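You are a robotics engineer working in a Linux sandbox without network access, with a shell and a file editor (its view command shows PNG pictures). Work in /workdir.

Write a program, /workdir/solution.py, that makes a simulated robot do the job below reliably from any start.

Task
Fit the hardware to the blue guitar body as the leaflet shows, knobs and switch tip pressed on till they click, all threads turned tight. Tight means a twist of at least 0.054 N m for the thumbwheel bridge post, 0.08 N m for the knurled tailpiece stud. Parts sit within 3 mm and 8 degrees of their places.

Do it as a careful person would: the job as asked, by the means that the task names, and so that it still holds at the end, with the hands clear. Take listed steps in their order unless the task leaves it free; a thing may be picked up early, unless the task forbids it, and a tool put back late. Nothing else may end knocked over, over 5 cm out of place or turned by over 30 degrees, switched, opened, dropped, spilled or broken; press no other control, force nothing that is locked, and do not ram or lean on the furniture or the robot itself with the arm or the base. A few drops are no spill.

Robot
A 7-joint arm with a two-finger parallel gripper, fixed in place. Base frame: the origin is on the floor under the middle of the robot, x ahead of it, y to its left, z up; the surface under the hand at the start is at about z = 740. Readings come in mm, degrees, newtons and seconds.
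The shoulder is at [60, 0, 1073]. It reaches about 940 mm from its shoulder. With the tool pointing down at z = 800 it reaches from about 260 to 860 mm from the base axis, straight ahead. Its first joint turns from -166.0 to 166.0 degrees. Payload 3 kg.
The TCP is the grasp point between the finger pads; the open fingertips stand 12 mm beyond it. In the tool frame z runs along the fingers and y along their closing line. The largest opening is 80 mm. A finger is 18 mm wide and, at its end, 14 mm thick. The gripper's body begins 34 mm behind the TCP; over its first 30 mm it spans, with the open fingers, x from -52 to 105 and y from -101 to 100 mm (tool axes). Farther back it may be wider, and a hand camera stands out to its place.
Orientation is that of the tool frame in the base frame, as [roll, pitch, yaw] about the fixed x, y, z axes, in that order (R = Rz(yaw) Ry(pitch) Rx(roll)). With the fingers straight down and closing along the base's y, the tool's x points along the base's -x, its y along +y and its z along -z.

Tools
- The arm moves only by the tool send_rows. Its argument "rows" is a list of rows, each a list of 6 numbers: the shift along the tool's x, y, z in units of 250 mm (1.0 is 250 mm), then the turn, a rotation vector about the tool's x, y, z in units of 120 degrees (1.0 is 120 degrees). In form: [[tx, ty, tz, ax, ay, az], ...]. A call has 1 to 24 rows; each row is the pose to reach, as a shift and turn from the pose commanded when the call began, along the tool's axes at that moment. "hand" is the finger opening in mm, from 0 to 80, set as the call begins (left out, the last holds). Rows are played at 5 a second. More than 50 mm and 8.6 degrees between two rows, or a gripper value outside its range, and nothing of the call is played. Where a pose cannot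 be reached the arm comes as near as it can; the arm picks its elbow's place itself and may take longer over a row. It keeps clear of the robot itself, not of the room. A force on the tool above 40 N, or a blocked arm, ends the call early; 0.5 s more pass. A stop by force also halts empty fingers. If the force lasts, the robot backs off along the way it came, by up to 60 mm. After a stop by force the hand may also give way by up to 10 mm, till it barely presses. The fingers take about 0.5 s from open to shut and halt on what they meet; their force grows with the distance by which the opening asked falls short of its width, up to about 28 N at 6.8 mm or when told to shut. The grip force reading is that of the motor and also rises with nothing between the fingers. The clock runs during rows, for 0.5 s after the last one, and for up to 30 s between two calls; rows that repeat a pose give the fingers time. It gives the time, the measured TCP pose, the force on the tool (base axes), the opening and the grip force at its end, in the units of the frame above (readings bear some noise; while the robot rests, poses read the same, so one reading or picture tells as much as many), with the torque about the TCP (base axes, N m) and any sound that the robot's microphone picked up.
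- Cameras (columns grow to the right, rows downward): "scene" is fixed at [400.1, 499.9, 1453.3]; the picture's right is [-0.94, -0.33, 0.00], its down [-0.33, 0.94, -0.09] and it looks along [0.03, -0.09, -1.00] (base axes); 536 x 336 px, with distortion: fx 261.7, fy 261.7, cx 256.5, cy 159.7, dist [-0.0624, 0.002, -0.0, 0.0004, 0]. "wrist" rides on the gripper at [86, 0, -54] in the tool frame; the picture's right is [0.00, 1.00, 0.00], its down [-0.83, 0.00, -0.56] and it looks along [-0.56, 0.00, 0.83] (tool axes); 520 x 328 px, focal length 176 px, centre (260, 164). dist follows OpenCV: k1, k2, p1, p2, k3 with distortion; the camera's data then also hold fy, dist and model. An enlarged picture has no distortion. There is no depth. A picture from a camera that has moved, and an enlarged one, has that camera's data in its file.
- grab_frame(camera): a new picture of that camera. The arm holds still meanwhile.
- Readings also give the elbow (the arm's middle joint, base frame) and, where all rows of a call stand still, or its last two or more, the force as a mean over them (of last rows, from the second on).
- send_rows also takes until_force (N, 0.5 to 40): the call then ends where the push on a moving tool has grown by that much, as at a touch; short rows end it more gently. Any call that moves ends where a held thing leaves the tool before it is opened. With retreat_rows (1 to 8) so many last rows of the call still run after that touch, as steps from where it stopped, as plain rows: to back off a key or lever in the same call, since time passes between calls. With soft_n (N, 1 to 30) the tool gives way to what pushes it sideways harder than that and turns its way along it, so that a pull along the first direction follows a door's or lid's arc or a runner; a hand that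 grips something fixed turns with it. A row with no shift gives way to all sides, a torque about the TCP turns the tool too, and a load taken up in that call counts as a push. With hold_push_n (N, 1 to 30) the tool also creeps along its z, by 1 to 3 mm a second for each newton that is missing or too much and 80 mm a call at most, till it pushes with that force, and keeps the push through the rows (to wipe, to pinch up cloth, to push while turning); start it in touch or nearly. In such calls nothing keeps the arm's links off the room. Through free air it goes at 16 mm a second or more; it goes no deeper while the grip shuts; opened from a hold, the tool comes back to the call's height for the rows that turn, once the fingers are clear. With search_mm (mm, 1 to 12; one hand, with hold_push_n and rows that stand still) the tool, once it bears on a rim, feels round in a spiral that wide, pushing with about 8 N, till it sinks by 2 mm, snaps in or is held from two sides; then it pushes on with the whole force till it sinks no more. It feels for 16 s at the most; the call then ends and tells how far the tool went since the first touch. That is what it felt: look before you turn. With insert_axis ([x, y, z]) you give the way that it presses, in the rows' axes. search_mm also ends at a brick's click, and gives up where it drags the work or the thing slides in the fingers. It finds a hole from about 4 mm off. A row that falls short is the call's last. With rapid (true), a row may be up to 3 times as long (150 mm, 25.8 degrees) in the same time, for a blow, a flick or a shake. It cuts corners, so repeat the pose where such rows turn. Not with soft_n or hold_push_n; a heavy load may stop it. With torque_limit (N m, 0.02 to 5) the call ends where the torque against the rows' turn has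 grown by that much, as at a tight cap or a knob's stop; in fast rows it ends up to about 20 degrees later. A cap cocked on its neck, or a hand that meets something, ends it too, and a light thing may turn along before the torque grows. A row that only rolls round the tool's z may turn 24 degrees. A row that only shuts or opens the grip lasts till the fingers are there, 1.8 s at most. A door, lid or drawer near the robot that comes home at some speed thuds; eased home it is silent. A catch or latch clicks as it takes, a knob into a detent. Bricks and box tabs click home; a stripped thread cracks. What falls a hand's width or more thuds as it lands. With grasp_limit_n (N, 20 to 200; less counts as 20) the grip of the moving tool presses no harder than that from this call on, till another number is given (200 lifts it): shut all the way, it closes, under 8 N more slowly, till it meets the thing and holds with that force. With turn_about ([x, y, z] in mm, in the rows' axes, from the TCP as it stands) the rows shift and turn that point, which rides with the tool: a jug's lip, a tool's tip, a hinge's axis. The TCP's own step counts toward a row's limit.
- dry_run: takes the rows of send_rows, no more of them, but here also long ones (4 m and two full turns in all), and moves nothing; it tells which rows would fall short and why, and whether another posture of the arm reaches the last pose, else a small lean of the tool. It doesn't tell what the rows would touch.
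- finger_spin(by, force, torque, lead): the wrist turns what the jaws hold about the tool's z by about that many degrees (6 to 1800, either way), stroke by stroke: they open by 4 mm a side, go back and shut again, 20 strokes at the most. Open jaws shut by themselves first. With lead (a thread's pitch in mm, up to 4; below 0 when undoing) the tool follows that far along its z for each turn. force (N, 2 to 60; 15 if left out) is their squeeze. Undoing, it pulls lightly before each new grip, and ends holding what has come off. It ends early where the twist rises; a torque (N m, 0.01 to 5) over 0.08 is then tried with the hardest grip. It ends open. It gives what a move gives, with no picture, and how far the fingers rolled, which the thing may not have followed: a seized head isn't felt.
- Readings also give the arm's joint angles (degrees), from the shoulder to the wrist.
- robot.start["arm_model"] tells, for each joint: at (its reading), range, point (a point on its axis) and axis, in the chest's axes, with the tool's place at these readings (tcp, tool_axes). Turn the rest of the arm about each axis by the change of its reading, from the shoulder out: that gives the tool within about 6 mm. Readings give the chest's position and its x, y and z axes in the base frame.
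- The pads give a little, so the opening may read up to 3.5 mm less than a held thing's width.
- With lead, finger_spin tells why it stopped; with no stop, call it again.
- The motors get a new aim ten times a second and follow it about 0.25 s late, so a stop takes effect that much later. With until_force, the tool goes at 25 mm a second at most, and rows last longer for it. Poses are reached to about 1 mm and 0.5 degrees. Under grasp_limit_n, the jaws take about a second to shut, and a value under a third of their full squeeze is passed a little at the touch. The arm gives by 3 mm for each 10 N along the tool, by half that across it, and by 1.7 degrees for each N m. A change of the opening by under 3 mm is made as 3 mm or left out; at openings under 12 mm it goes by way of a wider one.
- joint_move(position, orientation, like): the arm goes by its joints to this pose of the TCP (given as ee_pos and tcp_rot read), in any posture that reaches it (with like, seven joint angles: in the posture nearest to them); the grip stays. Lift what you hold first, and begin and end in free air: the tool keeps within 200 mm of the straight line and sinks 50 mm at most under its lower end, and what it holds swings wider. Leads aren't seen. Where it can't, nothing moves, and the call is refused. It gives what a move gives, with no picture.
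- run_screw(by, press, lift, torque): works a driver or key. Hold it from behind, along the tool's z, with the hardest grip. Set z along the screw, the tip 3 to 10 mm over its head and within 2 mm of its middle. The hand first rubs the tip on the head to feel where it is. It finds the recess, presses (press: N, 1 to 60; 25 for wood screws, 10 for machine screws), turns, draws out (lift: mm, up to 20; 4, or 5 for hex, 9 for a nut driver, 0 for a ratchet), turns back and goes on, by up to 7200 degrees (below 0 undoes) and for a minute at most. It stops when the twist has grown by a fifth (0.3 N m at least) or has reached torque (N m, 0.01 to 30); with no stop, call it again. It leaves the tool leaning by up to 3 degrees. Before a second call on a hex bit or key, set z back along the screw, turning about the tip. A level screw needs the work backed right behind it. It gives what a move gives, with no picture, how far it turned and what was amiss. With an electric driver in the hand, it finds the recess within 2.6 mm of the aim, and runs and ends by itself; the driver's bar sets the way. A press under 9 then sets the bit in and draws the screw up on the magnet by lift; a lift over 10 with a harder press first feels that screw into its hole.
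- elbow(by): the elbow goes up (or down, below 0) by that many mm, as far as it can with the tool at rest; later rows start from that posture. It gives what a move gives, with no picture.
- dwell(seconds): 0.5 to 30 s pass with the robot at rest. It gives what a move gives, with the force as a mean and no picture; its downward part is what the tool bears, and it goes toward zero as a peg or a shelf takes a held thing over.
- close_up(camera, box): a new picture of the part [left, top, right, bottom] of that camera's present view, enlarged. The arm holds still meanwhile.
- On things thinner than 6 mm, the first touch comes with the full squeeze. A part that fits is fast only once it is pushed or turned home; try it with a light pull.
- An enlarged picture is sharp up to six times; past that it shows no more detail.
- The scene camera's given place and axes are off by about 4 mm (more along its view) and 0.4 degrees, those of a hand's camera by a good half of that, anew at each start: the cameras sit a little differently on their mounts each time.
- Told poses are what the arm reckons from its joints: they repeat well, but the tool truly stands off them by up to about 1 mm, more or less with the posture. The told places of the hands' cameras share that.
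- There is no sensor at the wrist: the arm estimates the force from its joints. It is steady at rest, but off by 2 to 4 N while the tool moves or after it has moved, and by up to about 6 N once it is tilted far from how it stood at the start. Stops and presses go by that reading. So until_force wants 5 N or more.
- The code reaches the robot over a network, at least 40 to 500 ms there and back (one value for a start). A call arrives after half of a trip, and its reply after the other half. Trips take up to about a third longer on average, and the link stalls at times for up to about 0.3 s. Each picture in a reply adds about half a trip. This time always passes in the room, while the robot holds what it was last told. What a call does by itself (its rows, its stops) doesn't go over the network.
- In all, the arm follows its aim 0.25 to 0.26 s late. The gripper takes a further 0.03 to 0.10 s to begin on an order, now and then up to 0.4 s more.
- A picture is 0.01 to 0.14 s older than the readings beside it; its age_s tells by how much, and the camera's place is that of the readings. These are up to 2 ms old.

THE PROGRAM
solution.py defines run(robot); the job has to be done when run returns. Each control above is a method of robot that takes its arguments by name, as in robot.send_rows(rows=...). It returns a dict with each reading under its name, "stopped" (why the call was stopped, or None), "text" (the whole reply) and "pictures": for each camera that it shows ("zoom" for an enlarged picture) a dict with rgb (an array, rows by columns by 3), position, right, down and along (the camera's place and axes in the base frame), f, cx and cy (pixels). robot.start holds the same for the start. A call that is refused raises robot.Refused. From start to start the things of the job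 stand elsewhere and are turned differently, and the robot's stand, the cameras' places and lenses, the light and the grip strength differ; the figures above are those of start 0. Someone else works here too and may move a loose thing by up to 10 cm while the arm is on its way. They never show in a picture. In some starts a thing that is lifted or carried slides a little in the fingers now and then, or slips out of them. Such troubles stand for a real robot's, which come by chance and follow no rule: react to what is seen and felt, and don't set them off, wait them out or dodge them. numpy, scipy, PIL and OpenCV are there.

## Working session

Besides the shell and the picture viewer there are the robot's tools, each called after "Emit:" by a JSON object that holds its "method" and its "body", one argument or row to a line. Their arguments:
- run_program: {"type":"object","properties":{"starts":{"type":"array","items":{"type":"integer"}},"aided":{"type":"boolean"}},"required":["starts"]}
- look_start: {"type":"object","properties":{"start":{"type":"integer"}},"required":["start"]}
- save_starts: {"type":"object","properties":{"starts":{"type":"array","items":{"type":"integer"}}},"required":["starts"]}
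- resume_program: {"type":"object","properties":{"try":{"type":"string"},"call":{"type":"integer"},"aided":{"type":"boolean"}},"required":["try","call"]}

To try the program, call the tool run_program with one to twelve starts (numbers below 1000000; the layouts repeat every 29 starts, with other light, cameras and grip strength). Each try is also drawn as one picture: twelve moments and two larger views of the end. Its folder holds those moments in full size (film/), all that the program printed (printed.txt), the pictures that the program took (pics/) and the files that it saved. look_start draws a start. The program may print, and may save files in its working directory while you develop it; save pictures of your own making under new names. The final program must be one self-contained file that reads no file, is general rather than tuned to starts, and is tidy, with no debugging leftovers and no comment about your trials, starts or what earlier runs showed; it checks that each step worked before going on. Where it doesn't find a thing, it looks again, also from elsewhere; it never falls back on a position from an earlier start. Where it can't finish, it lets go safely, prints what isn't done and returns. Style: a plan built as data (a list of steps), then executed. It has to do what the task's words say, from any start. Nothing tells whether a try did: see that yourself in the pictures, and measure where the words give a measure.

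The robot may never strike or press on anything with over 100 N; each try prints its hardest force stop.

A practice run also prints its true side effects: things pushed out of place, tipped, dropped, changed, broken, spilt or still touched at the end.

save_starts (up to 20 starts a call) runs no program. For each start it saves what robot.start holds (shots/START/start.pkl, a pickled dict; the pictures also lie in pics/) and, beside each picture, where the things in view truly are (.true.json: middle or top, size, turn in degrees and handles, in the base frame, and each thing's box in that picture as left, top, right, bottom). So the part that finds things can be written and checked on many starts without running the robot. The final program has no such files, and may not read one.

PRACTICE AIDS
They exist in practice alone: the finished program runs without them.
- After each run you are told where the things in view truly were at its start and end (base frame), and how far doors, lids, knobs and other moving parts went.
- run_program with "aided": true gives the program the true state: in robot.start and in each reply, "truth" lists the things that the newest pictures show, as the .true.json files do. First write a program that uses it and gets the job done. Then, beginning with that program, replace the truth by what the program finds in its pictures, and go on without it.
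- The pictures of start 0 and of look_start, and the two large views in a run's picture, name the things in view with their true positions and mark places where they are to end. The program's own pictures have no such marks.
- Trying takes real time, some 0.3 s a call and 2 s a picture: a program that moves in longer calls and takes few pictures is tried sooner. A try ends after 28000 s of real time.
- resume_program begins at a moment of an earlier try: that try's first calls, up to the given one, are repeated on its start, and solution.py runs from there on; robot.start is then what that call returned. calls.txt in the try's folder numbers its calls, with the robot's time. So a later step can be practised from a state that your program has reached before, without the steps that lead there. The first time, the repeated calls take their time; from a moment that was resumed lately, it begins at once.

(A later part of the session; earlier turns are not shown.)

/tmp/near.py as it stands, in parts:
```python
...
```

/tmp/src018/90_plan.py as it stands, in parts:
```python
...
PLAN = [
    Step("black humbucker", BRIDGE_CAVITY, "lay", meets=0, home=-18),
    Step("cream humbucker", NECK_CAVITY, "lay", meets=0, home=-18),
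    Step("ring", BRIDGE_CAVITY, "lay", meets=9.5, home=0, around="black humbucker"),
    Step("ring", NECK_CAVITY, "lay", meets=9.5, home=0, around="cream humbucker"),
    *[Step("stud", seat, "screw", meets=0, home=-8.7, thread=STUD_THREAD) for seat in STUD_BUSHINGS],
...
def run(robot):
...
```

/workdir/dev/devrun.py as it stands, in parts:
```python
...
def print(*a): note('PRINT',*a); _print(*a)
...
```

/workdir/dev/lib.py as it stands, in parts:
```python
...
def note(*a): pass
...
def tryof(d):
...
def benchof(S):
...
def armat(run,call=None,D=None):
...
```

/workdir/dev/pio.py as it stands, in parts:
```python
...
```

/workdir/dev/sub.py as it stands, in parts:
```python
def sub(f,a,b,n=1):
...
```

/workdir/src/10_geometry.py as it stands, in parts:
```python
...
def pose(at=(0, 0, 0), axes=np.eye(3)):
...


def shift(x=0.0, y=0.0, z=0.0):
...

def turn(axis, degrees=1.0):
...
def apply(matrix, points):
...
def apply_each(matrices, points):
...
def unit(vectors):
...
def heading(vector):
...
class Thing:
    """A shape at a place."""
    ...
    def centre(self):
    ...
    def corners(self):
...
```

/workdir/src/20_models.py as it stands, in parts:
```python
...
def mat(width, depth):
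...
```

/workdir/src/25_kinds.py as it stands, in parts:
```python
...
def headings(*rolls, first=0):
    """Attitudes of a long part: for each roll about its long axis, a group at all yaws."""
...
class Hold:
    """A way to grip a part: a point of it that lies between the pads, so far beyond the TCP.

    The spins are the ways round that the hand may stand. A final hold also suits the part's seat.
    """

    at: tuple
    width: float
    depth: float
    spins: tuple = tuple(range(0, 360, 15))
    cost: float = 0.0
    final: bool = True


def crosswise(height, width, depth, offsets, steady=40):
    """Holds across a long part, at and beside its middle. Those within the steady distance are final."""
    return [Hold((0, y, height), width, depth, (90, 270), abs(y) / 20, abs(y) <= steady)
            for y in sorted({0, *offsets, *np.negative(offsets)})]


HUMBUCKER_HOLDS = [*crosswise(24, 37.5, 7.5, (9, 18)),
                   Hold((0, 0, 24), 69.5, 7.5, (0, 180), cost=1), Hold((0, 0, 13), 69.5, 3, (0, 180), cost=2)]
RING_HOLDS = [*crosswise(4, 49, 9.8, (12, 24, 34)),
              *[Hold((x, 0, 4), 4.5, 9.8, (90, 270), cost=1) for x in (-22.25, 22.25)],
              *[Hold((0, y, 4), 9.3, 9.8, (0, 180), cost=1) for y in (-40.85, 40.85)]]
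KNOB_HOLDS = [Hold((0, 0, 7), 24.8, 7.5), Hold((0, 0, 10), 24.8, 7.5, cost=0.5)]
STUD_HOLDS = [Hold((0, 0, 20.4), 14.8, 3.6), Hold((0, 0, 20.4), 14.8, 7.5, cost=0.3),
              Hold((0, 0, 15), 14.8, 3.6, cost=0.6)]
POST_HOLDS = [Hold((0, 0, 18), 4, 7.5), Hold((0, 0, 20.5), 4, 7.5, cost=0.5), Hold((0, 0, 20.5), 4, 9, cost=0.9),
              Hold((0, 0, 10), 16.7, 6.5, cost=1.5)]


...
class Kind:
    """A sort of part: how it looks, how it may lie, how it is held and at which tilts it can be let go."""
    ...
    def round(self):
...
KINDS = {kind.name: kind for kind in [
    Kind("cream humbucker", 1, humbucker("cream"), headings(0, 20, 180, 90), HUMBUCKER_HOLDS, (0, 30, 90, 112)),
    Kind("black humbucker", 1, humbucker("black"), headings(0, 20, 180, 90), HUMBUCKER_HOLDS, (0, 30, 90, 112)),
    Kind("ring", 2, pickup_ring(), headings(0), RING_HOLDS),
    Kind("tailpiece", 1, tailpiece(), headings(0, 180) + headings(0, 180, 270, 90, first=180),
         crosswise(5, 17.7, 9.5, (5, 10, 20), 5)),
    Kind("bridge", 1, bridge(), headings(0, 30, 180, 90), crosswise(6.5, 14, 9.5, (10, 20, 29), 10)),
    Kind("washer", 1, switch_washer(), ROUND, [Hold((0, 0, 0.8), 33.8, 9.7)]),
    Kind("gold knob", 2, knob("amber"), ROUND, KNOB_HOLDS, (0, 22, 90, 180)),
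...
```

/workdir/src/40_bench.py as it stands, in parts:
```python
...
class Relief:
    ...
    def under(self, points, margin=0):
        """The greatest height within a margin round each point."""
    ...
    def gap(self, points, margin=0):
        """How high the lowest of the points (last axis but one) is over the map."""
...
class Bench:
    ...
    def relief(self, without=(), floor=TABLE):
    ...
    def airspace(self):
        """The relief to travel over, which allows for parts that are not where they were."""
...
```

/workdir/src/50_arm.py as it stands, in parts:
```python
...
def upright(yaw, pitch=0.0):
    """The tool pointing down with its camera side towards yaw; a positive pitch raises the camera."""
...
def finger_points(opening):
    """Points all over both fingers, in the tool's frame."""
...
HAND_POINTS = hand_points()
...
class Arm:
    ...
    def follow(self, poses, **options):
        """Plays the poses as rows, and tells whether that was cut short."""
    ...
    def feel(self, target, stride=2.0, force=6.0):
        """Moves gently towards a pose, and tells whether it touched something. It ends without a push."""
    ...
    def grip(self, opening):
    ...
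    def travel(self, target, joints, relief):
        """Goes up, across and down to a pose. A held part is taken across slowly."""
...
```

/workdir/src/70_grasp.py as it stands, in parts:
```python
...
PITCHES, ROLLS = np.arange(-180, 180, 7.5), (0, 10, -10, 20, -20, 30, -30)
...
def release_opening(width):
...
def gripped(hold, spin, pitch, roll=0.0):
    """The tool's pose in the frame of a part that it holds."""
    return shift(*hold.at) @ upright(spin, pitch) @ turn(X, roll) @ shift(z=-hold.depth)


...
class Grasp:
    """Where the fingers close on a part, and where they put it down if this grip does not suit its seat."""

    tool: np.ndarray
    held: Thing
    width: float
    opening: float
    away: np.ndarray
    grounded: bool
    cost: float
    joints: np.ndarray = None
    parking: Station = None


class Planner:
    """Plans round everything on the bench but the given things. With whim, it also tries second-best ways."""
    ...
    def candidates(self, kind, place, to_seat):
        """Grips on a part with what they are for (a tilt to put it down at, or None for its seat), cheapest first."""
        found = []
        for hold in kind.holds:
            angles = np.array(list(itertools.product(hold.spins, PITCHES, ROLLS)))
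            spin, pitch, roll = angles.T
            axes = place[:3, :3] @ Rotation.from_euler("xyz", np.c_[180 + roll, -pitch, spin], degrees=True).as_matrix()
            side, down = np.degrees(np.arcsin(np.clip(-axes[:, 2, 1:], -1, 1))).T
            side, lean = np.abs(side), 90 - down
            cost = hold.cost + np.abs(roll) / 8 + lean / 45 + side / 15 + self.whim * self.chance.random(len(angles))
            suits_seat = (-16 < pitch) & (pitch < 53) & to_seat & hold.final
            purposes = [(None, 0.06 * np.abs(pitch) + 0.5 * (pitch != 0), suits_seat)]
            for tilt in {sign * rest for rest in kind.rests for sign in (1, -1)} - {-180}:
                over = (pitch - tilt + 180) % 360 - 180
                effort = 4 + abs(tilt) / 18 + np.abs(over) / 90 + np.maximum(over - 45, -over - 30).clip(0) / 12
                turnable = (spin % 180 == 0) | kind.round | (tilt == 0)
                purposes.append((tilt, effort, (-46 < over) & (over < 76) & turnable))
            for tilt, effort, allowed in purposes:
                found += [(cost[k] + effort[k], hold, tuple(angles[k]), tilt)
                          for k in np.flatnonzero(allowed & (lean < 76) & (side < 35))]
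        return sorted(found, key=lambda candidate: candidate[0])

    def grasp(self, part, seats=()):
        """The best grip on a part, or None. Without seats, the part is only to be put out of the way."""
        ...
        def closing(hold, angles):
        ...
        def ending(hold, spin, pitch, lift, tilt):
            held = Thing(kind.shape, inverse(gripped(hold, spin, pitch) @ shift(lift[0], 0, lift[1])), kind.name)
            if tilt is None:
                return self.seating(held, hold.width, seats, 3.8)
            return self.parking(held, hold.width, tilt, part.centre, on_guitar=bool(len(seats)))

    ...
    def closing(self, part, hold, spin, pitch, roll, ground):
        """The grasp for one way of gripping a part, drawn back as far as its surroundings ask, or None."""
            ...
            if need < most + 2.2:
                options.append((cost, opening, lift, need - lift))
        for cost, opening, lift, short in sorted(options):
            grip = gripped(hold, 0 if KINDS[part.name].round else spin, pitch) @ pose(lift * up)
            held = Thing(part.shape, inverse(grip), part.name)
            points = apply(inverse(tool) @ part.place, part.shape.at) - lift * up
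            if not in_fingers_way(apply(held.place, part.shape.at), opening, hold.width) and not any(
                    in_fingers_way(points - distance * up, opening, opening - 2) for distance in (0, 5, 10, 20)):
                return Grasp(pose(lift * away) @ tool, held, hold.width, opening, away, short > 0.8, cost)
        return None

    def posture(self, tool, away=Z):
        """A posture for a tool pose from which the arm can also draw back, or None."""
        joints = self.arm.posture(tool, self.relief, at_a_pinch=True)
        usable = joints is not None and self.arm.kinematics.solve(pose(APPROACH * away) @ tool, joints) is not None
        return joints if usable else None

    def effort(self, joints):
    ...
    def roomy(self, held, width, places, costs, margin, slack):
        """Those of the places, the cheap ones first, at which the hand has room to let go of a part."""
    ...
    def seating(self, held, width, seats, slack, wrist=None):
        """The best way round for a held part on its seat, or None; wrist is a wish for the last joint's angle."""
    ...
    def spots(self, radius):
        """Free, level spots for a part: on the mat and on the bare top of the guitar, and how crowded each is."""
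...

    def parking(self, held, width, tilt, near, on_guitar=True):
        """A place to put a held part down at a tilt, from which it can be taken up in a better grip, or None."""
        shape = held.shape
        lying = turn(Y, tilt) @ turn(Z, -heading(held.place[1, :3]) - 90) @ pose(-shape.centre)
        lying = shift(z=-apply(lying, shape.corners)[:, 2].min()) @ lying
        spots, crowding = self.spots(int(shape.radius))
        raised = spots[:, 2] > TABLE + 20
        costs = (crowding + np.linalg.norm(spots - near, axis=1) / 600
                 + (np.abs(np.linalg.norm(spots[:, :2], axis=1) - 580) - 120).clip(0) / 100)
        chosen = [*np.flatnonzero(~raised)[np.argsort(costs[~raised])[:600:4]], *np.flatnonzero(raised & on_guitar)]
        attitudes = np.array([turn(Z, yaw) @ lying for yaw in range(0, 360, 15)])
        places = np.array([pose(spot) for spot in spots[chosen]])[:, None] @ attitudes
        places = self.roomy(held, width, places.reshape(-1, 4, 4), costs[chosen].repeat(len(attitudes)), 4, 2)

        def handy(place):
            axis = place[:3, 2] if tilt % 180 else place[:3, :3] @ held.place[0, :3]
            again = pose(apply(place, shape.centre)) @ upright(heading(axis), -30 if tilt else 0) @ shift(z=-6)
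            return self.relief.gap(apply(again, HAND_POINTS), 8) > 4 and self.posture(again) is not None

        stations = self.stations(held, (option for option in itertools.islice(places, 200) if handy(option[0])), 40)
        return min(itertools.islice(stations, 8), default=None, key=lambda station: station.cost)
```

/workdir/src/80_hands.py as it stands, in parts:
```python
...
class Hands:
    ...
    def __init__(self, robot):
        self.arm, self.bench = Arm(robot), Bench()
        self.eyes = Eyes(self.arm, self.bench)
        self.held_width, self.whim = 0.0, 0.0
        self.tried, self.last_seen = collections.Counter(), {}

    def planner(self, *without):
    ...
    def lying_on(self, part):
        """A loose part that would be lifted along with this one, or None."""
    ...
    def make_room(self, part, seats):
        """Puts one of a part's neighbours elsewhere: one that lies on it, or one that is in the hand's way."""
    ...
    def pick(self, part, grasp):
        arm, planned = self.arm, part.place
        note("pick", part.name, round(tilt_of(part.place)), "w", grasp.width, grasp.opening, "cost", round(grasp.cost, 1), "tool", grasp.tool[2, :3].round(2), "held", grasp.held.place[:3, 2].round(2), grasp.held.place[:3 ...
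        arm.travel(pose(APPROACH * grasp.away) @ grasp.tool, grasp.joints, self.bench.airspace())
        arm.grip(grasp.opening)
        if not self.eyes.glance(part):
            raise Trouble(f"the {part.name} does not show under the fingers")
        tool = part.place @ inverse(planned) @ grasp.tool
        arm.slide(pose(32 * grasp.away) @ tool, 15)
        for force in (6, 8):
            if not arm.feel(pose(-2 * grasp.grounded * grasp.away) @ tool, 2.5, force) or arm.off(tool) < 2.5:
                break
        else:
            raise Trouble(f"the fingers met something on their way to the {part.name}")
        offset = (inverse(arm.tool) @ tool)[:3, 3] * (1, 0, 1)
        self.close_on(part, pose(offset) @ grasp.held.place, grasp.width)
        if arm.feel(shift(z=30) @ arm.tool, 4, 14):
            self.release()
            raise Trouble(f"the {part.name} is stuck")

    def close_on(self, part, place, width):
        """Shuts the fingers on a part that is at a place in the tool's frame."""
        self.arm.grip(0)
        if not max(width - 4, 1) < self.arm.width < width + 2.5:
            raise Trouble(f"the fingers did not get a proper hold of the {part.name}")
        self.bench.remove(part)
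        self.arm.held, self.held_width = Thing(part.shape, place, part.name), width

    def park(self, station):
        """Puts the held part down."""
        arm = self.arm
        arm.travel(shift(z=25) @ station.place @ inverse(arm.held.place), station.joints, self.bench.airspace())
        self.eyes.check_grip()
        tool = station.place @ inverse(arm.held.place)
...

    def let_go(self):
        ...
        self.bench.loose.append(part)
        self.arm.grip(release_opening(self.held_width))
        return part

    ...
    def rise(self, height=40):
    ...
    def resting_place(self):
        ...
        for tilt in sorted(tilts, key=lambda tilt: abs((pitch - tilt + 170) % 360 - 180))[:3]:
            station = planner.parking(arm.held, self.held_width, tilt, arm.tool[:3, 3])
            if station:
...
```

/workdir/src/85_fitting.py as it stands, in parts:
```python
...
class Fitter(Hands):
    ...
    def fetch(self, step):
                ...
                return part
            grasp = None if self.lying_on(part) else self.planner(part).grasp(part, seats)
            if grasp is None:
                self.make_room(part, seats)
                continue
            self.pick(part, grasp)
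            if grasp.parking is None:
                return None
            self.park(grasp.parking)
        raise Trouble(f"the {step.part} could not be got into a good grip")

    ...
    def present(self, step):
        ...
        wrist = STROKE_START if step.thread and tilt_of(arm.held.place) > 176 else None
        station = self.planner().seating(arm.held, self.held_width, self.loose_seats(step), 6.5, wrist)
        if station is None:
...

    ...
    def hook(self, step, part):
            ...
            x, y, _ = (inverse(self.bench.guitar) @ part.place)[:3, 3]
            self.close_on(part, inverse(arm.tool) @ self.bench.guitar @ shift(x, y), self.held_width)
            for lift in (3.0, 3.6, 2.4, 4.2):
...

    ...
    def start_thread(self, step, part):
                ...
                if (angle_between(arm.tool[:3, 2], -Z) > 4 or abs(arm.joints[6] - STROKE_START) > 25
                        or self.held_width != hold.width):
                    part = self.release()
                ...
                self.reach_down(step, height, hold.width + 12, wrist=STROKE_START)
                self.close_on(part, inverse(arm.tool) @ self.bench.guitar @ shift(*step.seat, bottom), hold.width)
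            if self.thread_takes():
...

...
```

View /tmp/o.png

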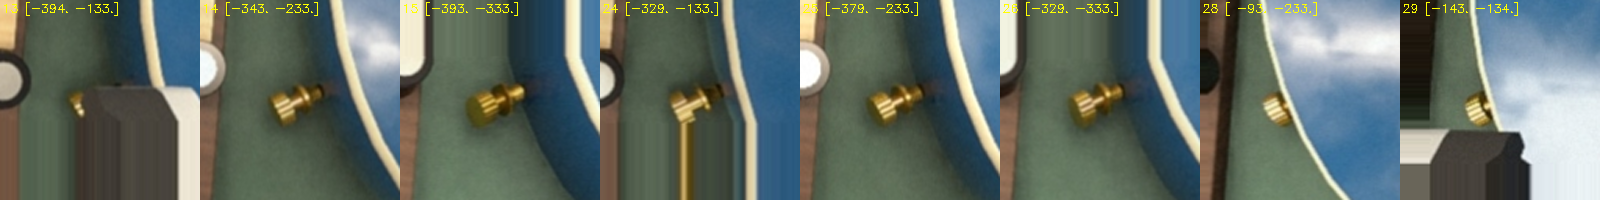

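```bash
cd /workdir && cp -r src /tmp/src019 && cat dev/sub.py && cat > /tmp/e1.py <<'EOF'
exec(open('/workdir/dev/sub.py').read())
sub(25,'''    The spins are the ways round that the hand may stand. A final hold also suits the part's seat.
''','''    The spins are the ways round that the hand may stand. A final hold also suits the part's seat. A rolled one is for
    a long part that lies on its side or on its back.
''')
sub(25,'''    final: bool = True

''','''    final: bool = True
    rolled: float = 0.0

''')
sub(25,'''def crosswise(height, width, depth, offsets, steady=40):
    """Holds across a long part, at and beside its middle. Those within the steady distance are final."""
    return [Hold((0, y, height), width, depth, (90, 270), abs(y) / 20, abs(y) <= steady)
            for y in sorted({0, *offsets, *np.negative(offsets)})]


HUMBUCKER_HOLDS = [*crosswise(24, 37.5, 7.5, (9, 18)),
''','''def crosswise(height, width, depth, offsets, steady=40):
    """Holds across a long part, at and beside its middle. Those within the steady distance are final."""
    return [Hold((0, y, height), width, depth, (90, 270), abs(y) / 20, abs(y) <= steady)
            for y in sorted({0, *offsets, *np.negative(offsets)})]


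def edgewise(width, depth, offsets, up):
    """Holds on the top and the underside of a long part that lies on either side, so far up from its middle."""
    return [Hold((-side * up, y, width / 2), width, depth, (90, 270), abs(y) / 20, False, side * 90)
            for side in (1, -1) for y in sorted({*offsets, *np.negative(offsets)})]


BRIDGE_HOLDS = [*crosswise(6.5, 14, 9.5, (10, 20, 29), 10), *edgewise(12.6, 7.5, (0, 10, 20), 0),
                *edgewise(9, 3, (40,), 4.5)]
TAILPIECE_HOLDS = [*crosswise(5, 17.7, 9.5, (5, 10, 20), 5), *edgewise(12, 5, (0, 10, 20), 2)]
HUMBUCKER_HOLDS = [*crosswise(24, 37.5, 7.5, (9, 18)),
''')
sub(25,'''headings(0, 180) + headings(0, 180, 270, 90, first=180),
         crosswise(5, 17.7, 9.5, (5, 10, 20), 5)),''','''headings(0, 180) + headings(0, 180, 270, 90, first=180), TAILPIECE_HOLDS),''')
sub(25,'''crosswise(6.5, 14, 9.5, (10, 20, 29), 10)),
    Kind("washer"''','''BRIDGE_HOLDS),
    Kind("washer"''')
sub(70,'''shift(*hold.at) @ upright(spin, pitch)''','''shift(*hold.at) @ turn(Y, -hold.rolled) @ upright(spin, pitch)''')
sub(70,'''    held: Thing
    width: float
''','''    held: Thing
    hold: Hold
''')
sub(70,'''            axes = place[:3, :3] @ Rotation.from_euler("xyz", np.c_[180 + roll, -pitch, spin], degrees=True).as_matrix()
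''','''            axes = Rotation.from_euler("xyz", np.c_[180 + roll, -pitch, spin], degrees=True).as_matrix()
            axes = (place @ turn(Y, -hold.rolled))[:3, :3] @ axes
''')
sub(70,'''self.parking(held, hold.width, tilt, part.centre, on_guitar=bool(len(seats)))''','''self.parking(held, hold, tilt, part.centre, on_guitar=len(seats) > 0 and not hold.rolled)''')
sub(70,'''held, hold.width, opening, away, short''','''held, hold, opening, away, short''')
sub(70,'''    def parking(self, held, width, tilt, near, on_guitar=True):''','''    def parking(self, held, hold, tilt, near, on_guitar=True):''')
sub(70,'''        shape = held.shape
        lying = turn(Y, tilt) @ turn(Z, -heading(held.place[1, :3]) - 90) @ pose(-shape.centre)
''','''        shape, lying = held.shape, turn(Y, hold.rolled)
        lying = turn(Y, tilt) @ turn(Z, -heading(apply(lying, held.place[1, :3])) - 90) @ lying @ pose(-shape.centre)
''')
sub(70,'''self.roomy(held, width, places.reshape''','''self.roomy(held, hold.width, places.reshape''')
sub(70,'''    def posture(self, tool, away=Z):''','''    def rolling(self, part):
        """For a long part on its side, with room to roll upright: the shut fingers' pose on it, their posture, and
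        the way to draw them. Else None.
        """
        roll = np.degrees(np.arctan2(-part.place[2, 0], part.place[2, 2]))
        if abs(roll) < 75 or not any(hold.rolled for hold in KINDS[part.name].holds):
            return None
        ahead, points = np.sign(roll) * unit(np.cross(Z, part.place[:3, 1])), apply(part.place, part.shape.at)
        bottom, top = points[:, 2].min(), points[:, 2].max()
        if max(self.relief.under(points + distance * ahead, 3).max() for distance in (0, 10, 20)) > bottom + 2.5:
            return None
        at = part.centre + (((points - part.centre) @ ahead).max() + 2) * ahead + (top + 12 - part.centre[2]) * Z
        options = []
        for yaw in (0, 180):
            tool = pose(at) @ upright(heading(ahead) + yaw)
            path = np.array([pose(distance * ahead) @ tool for distance in (0, 10, 20, 30)])
            joints = self.posture(tool)
            if joints is not None and min(self.relief.gap(apply_each(path, points), 5).min()
                                          for points in (HAND_POINTS, finger_points(0))) > 8:
                options.append((tool, joints, ahead))
        return min(options, key=lambda option: self.effort(option[1]), default=None)

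    def posture(self, tool, away=Z):''')
sub(80,'''        self.held_width, self.whim = 0.0, 0.0''','''        self.hold, self.whim = None, 0.0''')
sub(80,'''"w", grasp.width,''','''"w", grasp.hold.width, grasp.hold.at,''')
sub(80,'''grasp.held.place, grasp.width)''','''grasp.held.place, grasp.hold)''')
sub(80,'''    def close_on(self, part, place, width):''','''    def close_on(self, part, place, hold):''')
sub(80,'''max(width - 4, 1) < self.arm.width < width + 2.5''','''max(hold.width - 4, 1) < self.arm.width < hold.width + 2.5''')
sub(80,'''self.arm.held, self.held_width = Thing(part.shape, place, part.name), width''','''self.arm.held, self.hold = Thing(part.shape, place, part.name), hold''')
sub(80,'''release_opening(self.held_width)''','''release_opening(self.hold.width)''')
sub(80,'''planner.parking(arm.held, self.held_width, tilt''','''planner.parking(arm.held, self.hold, tilt''')
sub(80,'''    def park(self, station):''','''    def roll_over(self, part, tool, joints, ahead):
        """Sets the shut fingertips on a long part, and draws them along so that it rolls onto its next side."""
        arm = self.arm
        note("roll", part.name, part.place[2, :3].round(2))
        arm.travel(shift(z=30) @ tool, joints, self.bench.airspace())
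        arm.grip(0)
        arm.feel(shift(z=-3) @ tool, 2)
        note("touch", round(arm.tool[2, 3] - tool[2, 3], 1))
        arm.follow([pose(distance * ahead - 2 * Z) @ arm.tool for distance in range(0, 24, 2)])
        part.place = pose(12 * ahead) @ part.place
        self.rise()
        arm.grip(80)

    def park(self, station):''')
sub(85,'''self.planner().seating(arm.held, self.held_width,''','''self.planner().seating(arm.held, self.hold.width,''')
sub(85,'''shift(x, y), self.held_width)''','''shift(x, y), self.hold)''')
sub(85,'''self.held_width != hold.width''','''self.hold.width != hold.width''')
sub(85,'''shift(*step.seat, bottom), hold.width)''','''shift(*step.seat, bottom), hold)''')
sub(85,'''            grasp = None if self.lying_on(part) else self.planner(part).grasp(part, seats)
            if grasp is None:
                self.make_room(part, seats)
                continue
            self.pick(part, grasp)
            if grasp.parking is None:
                return None
            self.park(grasp.parking)
''','''            planner, free = self.planner(part), not self.lying_on(part)
            if free and (rolling := planner.rolling(part)):
                self.roll_over(part, *rolling)
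            elif free and (grasp := planner.grasp(part, seats)):
                self.pick(part, grasp)
                if grasp.parking is None:
                    return None
                self.park(grasp.parking)
            else:
                self.make_room(part, seats)
''')
EOF
python /tmp/e1.py; grep -n held_width src/*.py; cat dev/t_plan.py | head -40
cat > /tmp/d1.py <<'EOF'
exec(open('/workdir/dev/lib.py').read())
for run,call,name,k in(('021_start23',94,'tailpiece',9),('021_start24',95,'bridge',8),('021_start26',87,'tailpiece',9)):
    D=tryof(run); b=benchof(D['pics'][-1][3]); arm=armat(run,call,D)
    p=[p for p in b.loose if p.name==name][0]; step=PLAN[k]
    seats=np.array([b.guitar@shift(*step.seat,step.home)]); t=time.time()
    P=Planner(arm,b,[p]); print(run,'rolling',P.rolling(p) is not None)
    g=P.grasp(p,seats); print(round(time.time()-t,1),g and (round(g.cost,1),g.opening,g.hold,g.tool[2,:3].round(2),g.tool[:3,3].round(1),g.grounded,g.parking and g.parking.place.round(1)[:3].tolist()))
    if g and g.parking:
        p.place=g.parking.place; r=Planner(arm,b,[p]).rolling(p); print('  then',r and (r[0][:3,3].round(1),r[2].round(2)))
    if run.endswith('23'):
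        for cost,hold,ang,tilt in P.candidates(KINDS[name],p.place,True)[:900]:
            g=P.closing(p,hold,*ang,0)
            if g and cost+g.cost<11: print('   ',hold.at,np.round(ang),tilt,round(cost,1),round(g.cost,1),g.opening)
EOF
OMP_NUM_THREADS=1 python /tmp/d1.py | head -50
```

```text
def sub(f,a,b,n=1):
    f='/workdir/src/'+[x for x in __import__('os').listdir('/workdir/src') if x.startswith(str(f))][0]
    s=open(f).read(); assert s.count(a)>=1,(f,a); open(f,'w').write(s.replace(a,b) if n==0 else s.replace(a,b,n))
# t_plan.py RUN:call:name ... : offline planning + routing from the state at the last picture before a call
exec(open('/workdir/dev/lib.py').read()); import resource; cv2.setNumThreads(1)
def state_at(D,call):
    return [p for p in D['pics'] if p[0]<=call+6 and p[3]][-1][3]
def rt(arm,target,joints,relief):
    t=time.time()
    try: first,carried,swung=arm.route(target,joints,relief)
    except Trouble as e: print('     route FAIL',e); return
    print('     route z%.0f->%.0f top %.0f carried %d swung %d %.1fs'%(arm.tool[2,3],target[2,3],max(s.tool[2,3] for s in [first,*swung]),len(carried),len(swung),time.time()-t))
def put(arm,tool,joints):
    arm.reading={**arm.reading,'ee_pos':tool[:3,3].tolist(),'tcp_rot':Rotation.from_matrix(tool[:3,:3]).as_euler('xyz',degrees=True).tolist(),'joint angles':list(joints)}
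def chain(arm,b,p,step,whim=0):
    seats=np.array([b.guitar@shift(*step.seat,step.meets-3.5 if step.thread else step.home)@turn(Z,y) for y in KINDS[p.name].yaws])
    for k in range(5):
        t=time.time(); g=Planner(arm,b,[p],whim).grasp(p,seats); t=time.time()-t
        if g is None: print('   T%.0f NONE %.1fs'%(tilt_of(p.place),t)); return
        print('   T%.0f at %s c%.1f w%.0f pitch%.0f side%.0f q%s %.1fs'%(tilt_of(p.place),p.centre.round(),g.cost,g.width,np.degrees(np.arcsin(g.tool[2,0])),np.degrees(np.arcsin(g.tool[2,1])),g.joints.round().astype(int).tolist(),t))
        arm.held=None; rt(arm,pose(45*g.away)@g.tool,g.joints,b.airspace()); up=shift(z=30)@g.tool; q=arm.kinematics.solve(up,g.joints); put(arm,up,g.joints if q is None else q); arm.held=g.held; b.remove(p)
        st=g.parking or Planner(arm,b).seating(g.held,g.width,seats); tool=shift(z=25 if g.parking else 45)@st.place@inverse(g.held.place)
        print('     -> %s T%.0f pitch%.0f z%.0f q%s'%('park' if g.parking else 'seat',tilt_of(st.place),np.degrees(np.arcsin(tool[2,0])),st.place[2,3],st.joints.round().astype(int).tolist())); rt(arm,tool,st.joints,b.airspace())
        put(arm,tool,arm.kinematics.solve(tool,st.joints)); arm.held=None
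        if g.parking is None: return
        T=round(tilt_of(st.place)); T2={('stud',120):90,('post',62):49}.get((p.name,T),0 if T==22 else T); c=apply(st.place,p.shape.centre); low=apply(st.place,p.shape.corners)[:,2].min()
        P=pose(c)@turn(Z,heading(st.place[:3,2]))@turn(Y,T2)@pose(-p.shape.centre) if KINDS[p.name].round else st.place; p.place=shift(z=low-apply(P,p.shape.corners)[:,2].min())@P; b.loose.append(p)
if __name__=='__main__':
  for a in sys.argv[1:]:
    run,call,k=a.split(':'); call=int(call); D=tryof(run); b=benchof(state_at(D,call)); arm=armat(run,call,D); step=PLAN[int(k)]
    p=max([p for p in b.loose if p.name==step.part],key=lambda p:tilt_of(p.place)); print(a,p.name); chain(arm,b,p,step)
  print('rss',resource.getrusage(0).ru_maxrss//1024)
021_start23 rolling False
1.1 (np.float64(0.9), 31.7, Hold(at=(0, 20, 5), width=17.7, depth=9.5, spins=(90, 270), cost=1.0, final=False, rolled=0.0), array([ 0.  ,  0.07, -1.  ]), array([703. , 311.6, 755.4]), np.False_, [[0.3, 1.0, 0.0, 766.6], [-1.0, 0.3, 0.0, 159.8], [0.0, 0.0, 1.0, 740.0]])
  then None
    (0, 0, 5) [90.  0.  0.] None 0.0 0.0 31.7
    (0, 0, 5) [270.   0.   0.] None 0.0 0.0 31.7
    (0, np.int64(-5), 5) [90.  0.  0.] None 0.3 0.0 31.7
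    (0, np.int64(-5), 5) [270.   0.   0.] None 0.3 0.0 31.7
    (0, 5, 5) [90.  0.  0.] None 0.3 0.0 31.7
    (0, 5, 5) [270.   0.   0.] None 0.3 0.0 31.7
    (0, 0, 5) [90.  8.  0.] None 1.1 0.0 31.7
    (0, 0, 5) [270.   8.   0.] None 1.1 0.0 31.7
    (0, 0, 5) [90. -8.  0.] None 1.1 0.0 31.7
    (0, 0, 5) [270.  -8.   0.] None 1.1 0.0 31.7
    (0, np.int64(-5), 5) [90. -8.  0.] None 1.4 0.0 31.7
    (0, np.int64(-5), 5) [90.  8.  0.] None 1.4 0.0 31.7
    (0, np.int64(-5), 5) [270.  -8.   0.] None 1.4 0.5 31.7
    (0, np.int64(-5), 5) [270.   8.   0.] None 1.4 0.0 31.7
    (0, 5, 5) [90. -8.  0.] None 1.4 0.0 31.7
    (0, 5, 5) [90.  8.  0.] None 1.4 0.0 31.7
    (0, 5, 5) [270.  -8.   0.] None 1.4 0.0 31.7
    (0, 5, 5) [270.   8.   0.] None 1.4 0.0 31.7
    (0, 0, 5) [ 90. -15.   0.] None 1.7 0.1 31.7
    (0, 0, 5) [90. 15.  0.] None 1.7 0.1 31.7
    (0, 0, 5) [270.  15.   0.] None 1.7 0.1 31.7
    (0, np.int64(-5), 5) [ 90. -15.   0.] None 2.0 0.1 31.7
    (0, np.int64(-5), 5) [90. 15.  0.] None 2.0 0.1 31.7
    (0, np.int64(-5), 5) [270.  15.   0.] None 2.0 0.1 31.7
    (0, 5, 5) [ 90. -15.   0.] None 2.0 0.1 31.7
    (0, 5, 5) [90. 15.  0.] None 2.0 0.1 31.7
    (0, 5, 5) [270.  15.   0.] None 2.0 0.1 31.7
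    (0, 0, 5) [90. 22.  0.] None 2.4 0.3 31.7
    (0, 0, 5) [270.  22.   0.] None 2.4 0.3 31.7
    (0, np.int64(-5), 5) [90. 22.  0.] None 2.6 0.3 31.7
    (0, np.int64(-5), 5) [270.  22.   0.] None 2.6 0.3 31.7
    (0, 5, 5) [90. 22.  0.] None 2.6 0.3 31.7
    (0, 5, 5) [270.  22.   0.] None 2.6 0.3 31.7
    (0, 0, 5) [90. 30.  0.] None 3.0 0.8 31.7
    (0, 0, 5) [270.  30.   0.] None 3.0 0.8 31.7
    (0, np.int64(-5), 5) [90. 30.  0.] None 3.2 0.8 31.7
    (0, np.int64(-5), 5) [270.  30.   0.] None 3.2 0.8 31.7
    (0, 5, 5) [90. 30.  0.] None 3.2 0.8 31.7
    (0, 5, 5) [270.  30.   0.] None 3.2 0.8 31.7
    (0, 0, 5) [90. 38.  0.] None 3.6 2.0 31.7
    (0, 0, 5) [270.  38.   0.] None 3.6 1.7 31.7
    (0, np.int64(-5), 5) [270.  38.   0.] None 3.8 1.7 31.7
    (0, 5, 5) [90. 38.  0.] None 3.8 2.0 31.7
    (0, 5, 5) [270.  38.   0.] None 3.8 1.7 31.7
    (0, 0, 5) [90.  0.  0.] 0 4.0 0.0 31.7
    (0, 0, 5) [270.   0.   0.] 0 4.0 0.0 31.7
    (0, 0, 5) [270.  45.   0.] None 4.2 3.5 31.7Exception ignored on flushing sys.stdout:
BrokenPipeError: [Errno 32] Broken pipe
```

```bash
cd /workdir && cat > /tmp/d1.py <<'EOF'
exec(open('/workdir/dev/lib.py').read())
for run,call,name,k in(('021_start23',94,'tailpiece',9),('021_start24',95,'bridge',8),('021_start26',87,'tailpiece',9)):
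    D=tryof(run); b=benchof(D['pics'][-1][3]); arm=armat(run,call,D)
    p=[p for p in b.loose if p.name==name][0]; step=PLAN[k]
    seats=np.array([b.guitar@shift(*step.seat,step.home)]); t=time.time()
    P=Planner(arm,b,[p]); print(run,'rolling',P.rolling(p) is not None)
    if run.endswith('23'):
        for h in KINDS[name].holds[:7]:
          for roll in ROLLS:
            tool=p.place@gripped(h,90,0,roll)
            if abs(tool[2,1])<0.57: g=P.closing(p,h,90,0,roll,0); print('   ',h.at[1],roll,'hand %.1f fing %.1f'%(P.relief.gap(apply(tool,HAND_POINTS),5),P.relief.gap(apply(tool,finger_points(22.7)),1)),g and round(g.cost,1))
    g=P.grasp(p,seats); print(round(time.time()-t,1),g and (round(g.cost,1),g.opening,g.hold.at,g.tool[2,:3].round(2),g.tool[:3,3].round(1),g.grounded,g.parking and g.parking.place.round(1)[:3].tolist()))
    if g and g.parking:
        p.place=g.parking.place; r=Planner(arm,b,[p]).rolling(p); print('  then',r and (r[0][:3,3].round(1),r[2].round(2)))
EOF
OMP_NUM_THREADS=1 python /tmp/d1.py | head -50; python dev/near.py 021_start23:683:316:750:80 021_start24:435:639:748:80 021_start26:358:776:749:70
```

```text
021_start23 rolling False
    -20 0 hand -42.2 fing -7.2 None
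    -20 10 hand -23.1 fing -3.6 None
    -20 20 hand -4.0 fing 0.1 None
    -20 30 hand 14.6 fing -1.9 None
    -10 0 hand -42.2 fing -7.1 None
    -10 10 hand -23.1 fing -3.6 None
    -10 20 hand -4.0 fing 0.1 None
    -10 30 hand 14.6 fing -1.9 None
    -5 0 hand -42.2 fing -7.1 None
    -5 10 hand -23.1 fing -3.6 None
    -5 20 hand -4.0 fing 0.1 None
    -5 30 hand 14.6 fing -1.9 None
    0 0 hand -42.2 fing -7.1 None
    0 10 hand -23.1 fing -3.6 None
    0 20 hand -4.0 fing 0.1 None
    0 30 hand 14.6 fing -1.9 None
    5 0 hand -42.2 fing -7.1 None
    5 10 hand -23.1 fing -3.6 None
    5 20 hand -4.0 fing 0.3 None
    5 30 hand 14.6 fing -1.4 None
    10 0 hand -42.2 fing -7.1 None
    10 10 hand -23.1 fing -3.6 None
    10 20 hand -4.0 fing 0.3 None
    10 30 hand 14.6 fing 4.5 4.8
    20 0 hand -42.1 fing -7.1 None
    20 10 hand -23.1 fing -3.6 None
    20 20 hand -4.0 fing 0.4 None
    20 30 hand 14.6 fing 4.5 1.6
0.9 (np.float64(0.9), 31.7, (0, 20, 5), array([ 0.  ,  0.07, -1.  ]), array([703. , 311.6, 755.4]), np.False_, [[0.3, 1.0, 0.0, 766.6], [-1.0, 0.3, 0.0, 159.8], [0.0, 0.0, 1.0, 740.0]])
  then None
021_start24 rolling False
2.5 None
021_start26 rolling False
2.6 None
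```

View /tmp/o.png

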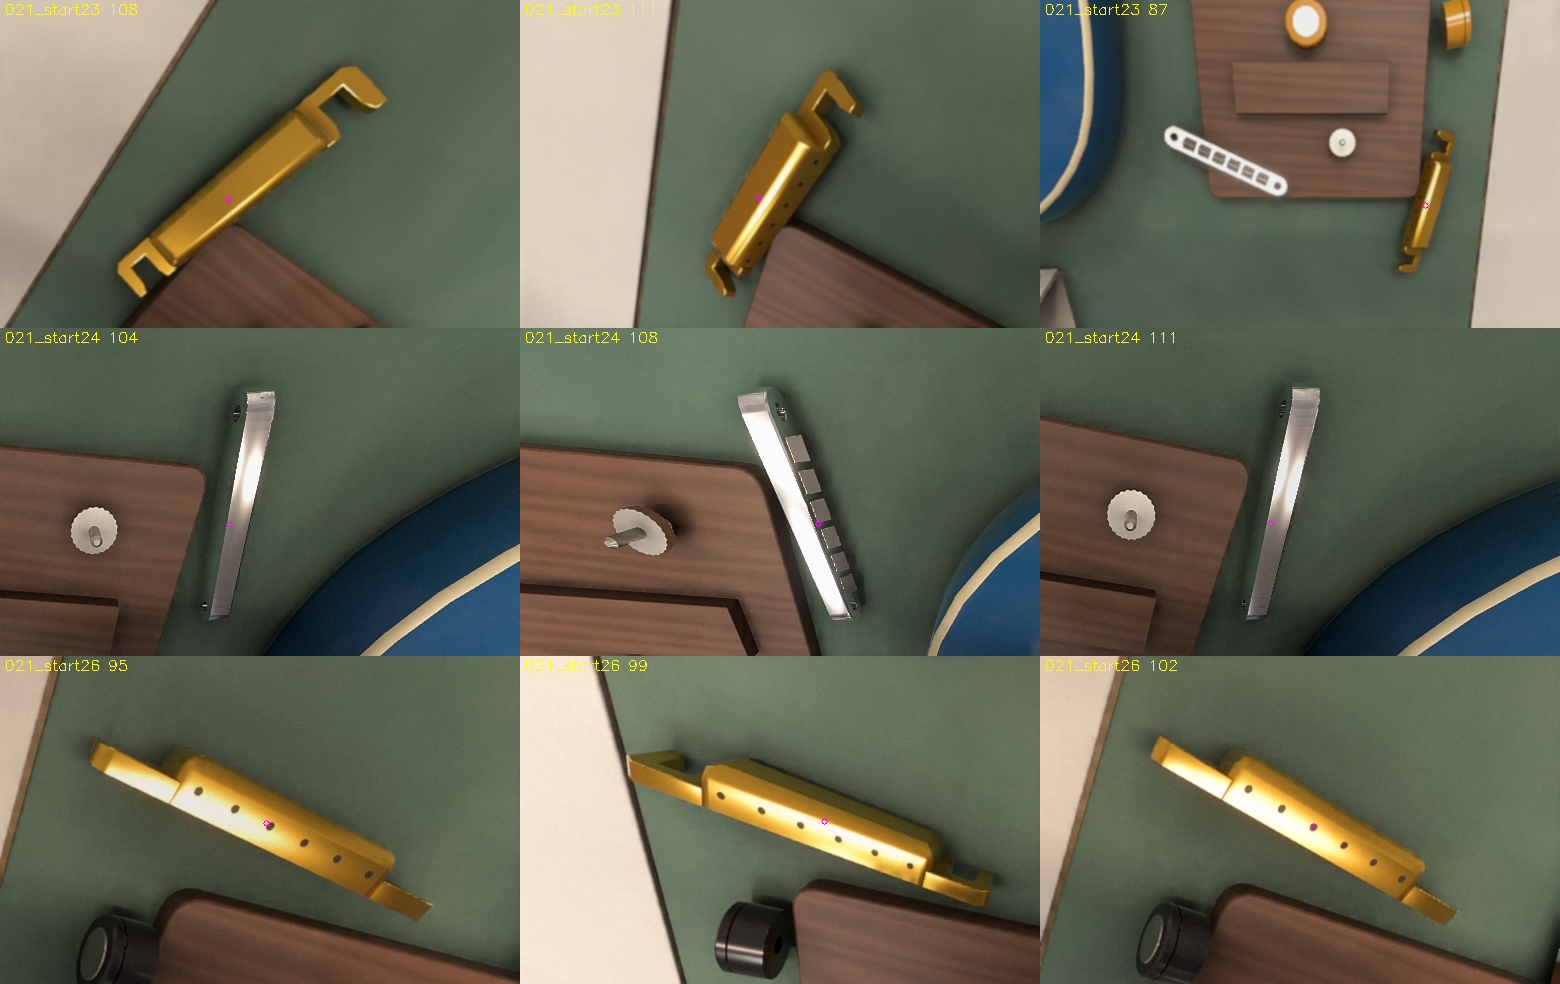

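```bash
cd /workdir && cat > /tmp/d1.py <<'EOF'
exec(open('/workdir/dev/lib.py').read())
for run,call,name,k in(('021_start24',95,'bridge',8),('021_start26',87,'tailpiece',9)):
    D=tryof(run); b=benchof(D['pics'][-1][3]); arm=armat(run,call,D)
    p=[p for p in b.loose if p.name==name][0]; step=PLAN[k]
    P=Planner(arm,b,[p]); print(run,p.place.round(2)[:3].tolist(),P.relief.gap(apply(p.place,p.shape.at)))
    for cost,h,ang,tilt in P.candidates(KINDS[name],p.place,True):
        if ang[1] in(0,) and ang[2] in (0,) or ang[1]==30 and ang[2]==0:
            tool=p.place@gripped(h,*ang); g=P.closing(p,h,*ang,0)
            print('   ',np.round(h.at),h.rolled,np.round(ang),'hand %.1f fing %.1f'%(P.relief.gap(apply(tool,HAND_POINTS),5),P.relief.gap(apply(tool,finger_points(h.width+5)),1)),g and (round(g.cost,1),P.posture(g.tool,g.away) is not None, P.parking(g.held,h,0,p.centre,False) is not None))
EOF
OMP_NUM_THREADS=1 python /tmp/d1.py | head -50
```

```text
021_start24 [[0.03, 0.57, 0.82, 429.96], [-0.02, 0.82, -0.57, 642.69], [-1.0, 0.0, 0.04, 747.76]] 0.7424401805269554
    [0. 0. 6.] 90 [270.   0.   0.] hand 6.6 fing -6.4 None
    [0. 0. 6.] 90 [90.  0.  0.] hand 6.6 fing -6.4 None
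    [  0. -10.   6.] 90 [270.   0.   0.] hand 6.2 fing -6.4 None
    [ 0. 10.  6.] 90 [270.   0.   0.] hand 6.6 fing -6.4 None
    [  0. -10.   6.] 90 [90.  0.  0.] hand 6.2 fing -6.4 None
    [ 0. 10.  6.] 90 [90.  0.  0.] hand 6.6 fing -6.4 None
    [0. 0. 6.] 90 [270.  30.   0.] hand 5.2 fing -8.9 None
    [0. 0. 6.] 90 [90. 30.  0.] hand -15.8 fing -8.9 None
    [  0. -20.   6.] 90 [270.   0.   0.] hand 6.2 fing -6.4 None
    [ 0. 20.  6.] 90 [270.   0.   0.] hand 7.0 fing -6.4 None
    [  0. -20.   6.] 90 [90.  0.  0.] hand 6.2 fing -6.4 None
    [ 0. 20.  6.] 90 [90.  0.  0.] hand 7.0 fing -6.4 None
    [  0. -10.   6.] 90 [270.  30.   0.] hand 0.5 fing -8.9 None
    [ 0. 10.  6.] 90 [270.  30.   0.] hand 10.0 fing -8.9 None
    [  0. -10.   6.] 90 [90. 30.  0.] hand -16.2 fing -8.9 None
    [ 0. 10.  6.] 90 [90. 30.  0.] hand -15.8 fing -8.9 None
    [  0. -20.   6.] 90 [270.  30.   0.] hand -4.5 fing -8.9 None
    [ 0. 20.  6.] 90 [270.  30.   0.] hand 19.0 fing -8.9 None
    [  0. -20.   6.] 90 [90. 30.  0.] hand -16.2 fing -8.9 None
    [ 0. 20.  6.] 90 [90. 30.  0.] hand -15.5 fing -8.9 None
    [ -4. -40.   4.] 90 [270.   0.   0.] hand 5.8 fing -6.4 (np.float64(2.8), True, False)
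    [-4. 40.  4.] 90 [270.   0.   0.] hand 7.6 fing 2.7 (np.float64(1.1), True, False)
    [ -4. -40.   4.] 90 [90.  0.  0.] hand 5.8 fing -6.4 (np.float64(2.8), True, False)
    [-4. 40.  4.] 90 [90.  0.  0.] hand 7.6 fing 2.7 (np.float64(1.1), True, False)
    [ -4. -40.   4.] 90 [270.  30.   0.] hand -13.8 fing -4.4 None
    [-4. 40.  4.] 90 [270.  30.   0.] hand 24.3 fing 0.8 (np.float64(1.4), False, False)
    [ -4. -40.   4.] 90 [90. 30.  0.] hand -15.7 fing -4.2 None
    [-4. 40.  4.] 90 [90. 30.  0.] hand -14.2 fing 0.8 None
021_start26 [[0.0, -0.6, 0.8, 353.26], [-0.01, 0.8, 0.6, 772.9], [-1.0, -0.01, -0.01, 748.82]] -0.7423983955828817
    [-2.  0.  6.] 90 [90.  0.  0.] hand 24.4 fing -5.1 (np.float64(3.7), False, False)
    [-2.  0.  6.] 90 [270.   0.   0.] hand 24.4 fing -5.1 (np.float64(3.7), False, False)
    [ -2. -10.   6.] 90 [90.  0.  0.] hand 24.4 fing -5.1 (np.float64(3.5), False, False)
    [-2. 10.  6.] 90 [90.  0.  0.] hand 24.4 fing 3.4 (3.8, False, False)
    [ -2. -10.   6.] 90 [270.   0.   0.] hand 24.4 fing -5.1 (np.float64(3.5), False, False)
    [-2. 10.  6.] 90 [270.   0.   0.] hand 24.4 fing 3.4 (3.8, False, False)
    [-2.  0.  6.] 90 [90. 30.  0.] hand -46.8 fing -3.3 None
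    [-2.  0.  6.] 90 [270.  30.   0.] hand 13.9 fing -1.0 (np.float64(4.5), False, False)
    [ -2. -20.   6.] 90 [90.  0.  0.] hand 25.1 fing -5.0 (np.float64(3.2), False, False)
    [-2. 20.  6.] 90 [90.  0.  0.] hand 24.4 fing 3.3 (0.9, False, False)
    [ -2. -20.   6.] 90 [270.   0.   0.] hand 25.1 fing -5.0 (np.float64(3.2), False, False)
    [-2. 20.  6.] 90 [270.   0.   0.] hand 24.4 fing 3.3 (0.9, False, False)
    [ -2. -10.   6.] 90 [90. 30.  0.] hand -64.1 fing -7.2 None
    [-2. 10.  6.] 90 [90. 30.  0.] hand -30.9 fing 1.3 None
    [ -2. -10.   6.] 90 [270.  30.   0.] hand 8.0 fing -6.7 (np.float64(6.4), False, False)
    [-2. 10.  6.] 90 [270.  30.   0.] hand 21.5 fing 1.3 (np.float64(3.3), False, False)
    [ -2. -20.   6.] 90 [90. 30.  0.] hand -74.1 fing -7.0 None
    [-2. 20.  6.] 90 [90. 30.  0.] hand -13.5 fing 1.2 None
    [ -2. -20.   6.] 90 [270.  30.   0.] hand 2.6 fing -7.1 (np.float64(6.6), False, False)
    [-2. 20.  6.] 90 [270.  30.   0.] hand 6.8 fing 1.2 (np.float64(1.5), False, False)
```

```bash
cd /workdir && cat > /tmp/d1.py <<'EOF'
exec(open('/workdir/dev/lib.py').read())
for run,call,name,k in(('021_start24',95,'bridge',8),('021_start26',87,'tailpiece',9)):
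    D=tryof(run); b=benchof(D['pics'][-1][3]); arm=armat(run,call,D)
    p=[p for p in b.loose if p.name==name][0]; step=PLAN[k]
    P=Planner(arm,b,[p]); print(run,D['start']['chest position'],arm.kinematics.points[0],b.mat.place[:3,3].round(),b.mat.shape.corners.max(0))
    sp,cr=P.spots(int(p.shape.radius)); print(len(sp),(sp[:,2]<760).sum(),np.linalg.norm(sp[sp[:,2]<760][:,:2],axis=1).round().tolist()[:40])
    n=0
    for cost,h,ang,tilt in P.candidates(KINDS[name],p.place,True):
        g=P.closing(p,h,*ang,0)
        if g and P.posture(g.tool,g.away) is not None:
            print('   ',np.round(h.at),h.rolled,np.round(ang),round(cost,1),round(g.cost,1)); n+=1
            if n>5: break
EOF
OMP_NUM_THREADS=1 python /tmp/d1.py | head -50; python - <<'EOF'
import cv2,numpy as np
ims=[cv2.resize(cv2.imread(f'/workdir/shots/{s}/pics/000_scene.png'),None,fx=1.5,fy=1.5) for s in (24,26)]
cv2.imwrite('/tmp/o.png',np.hstack(ims))
EOF
```

```text
021_start24 [-0.1, 0.0, 1072.9] [  59.9    0.  1072.9] [644. 450. 740.] [488.15046194 324.07782433   0.        ]
707 693 [904.0, 914.0, 923.0, 933.0, 901.0, 911.0, 920.0, 898.0, 908.0, 895.0, 822.0, 821.0, 877.0, 887.0, 880.0, 889.0, 899.0, 909.0, 918.0, 928.0, 937.0, 883.0, 892.0, 902.0, 911.0, 921.0, 931.0, 940.0, 950.0, 959.0, 969.0, 979.0, 988.0, 886.0, 895.0, 905.0, 914.0, 924.0, 933.0, 943.0]
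    [ -4. -40.   4.] 90 [270.   0.   0.] 6.2 2.8
    [-4. 40.  4.] 90 [270.   0.   0.] 6.2 1.1
    [ -4. -40.   4.] 90 [90.  0.  0.] 6.2 2.8
    [-4. 40.  4.] 90 [90.  0.  0.] 6.2 1.1
    [ -4. -40.   4.] 90 [270.   8.   0.] 6.4 4.6
    [ -4. -40.   4.] 90 [90. -8.  0.] 6.4 4.6
021_start26 [0.1, -0.1, 1072.9] [ 6.0100e+01 -1.0000e-01  1.0729e+03] [639. 442. 740.] [482.93774786 311.69437444   0.        ]
517 517 [868.0, 871.0, 880.0, 873.0, 883.0, 893.0, 876.0, 886.0, 895.0, 905.0, 889.0, 899.0, 908.0, 918.0, 892.0, 902.0, 911.0, 921.0, 930.0, 987.0, 997.0, 1007.0, 1016.0, 1026.0, 1035.0, 1045.0, 886.0, 895.0, 905.0, 914.0, 924.0, 933.0, 943.0, 952.0, 962.0, 971.0, 981.0, 990.0, 1000.0, 1009.0]
    [-2.  0.  6.] 90 [ 90.   8. -10.] 6.2 4.3
    [-2.  0.  6.] 90 [270.  -8.  10.] 6.2 4.3
    [-2.  0.  6.] 90 [ 90.  15. -10.] 6.4 5.0
    [-2.  0.  6.] 90 [270. -15.  10.] 6.4 5.0
    [-2.  0.  6.] 90 [ 90.  22. -10.] 6.6 11.3
    [-2.  0.  6.] 90 [270. -22.  10.] 6.6 11.8
```

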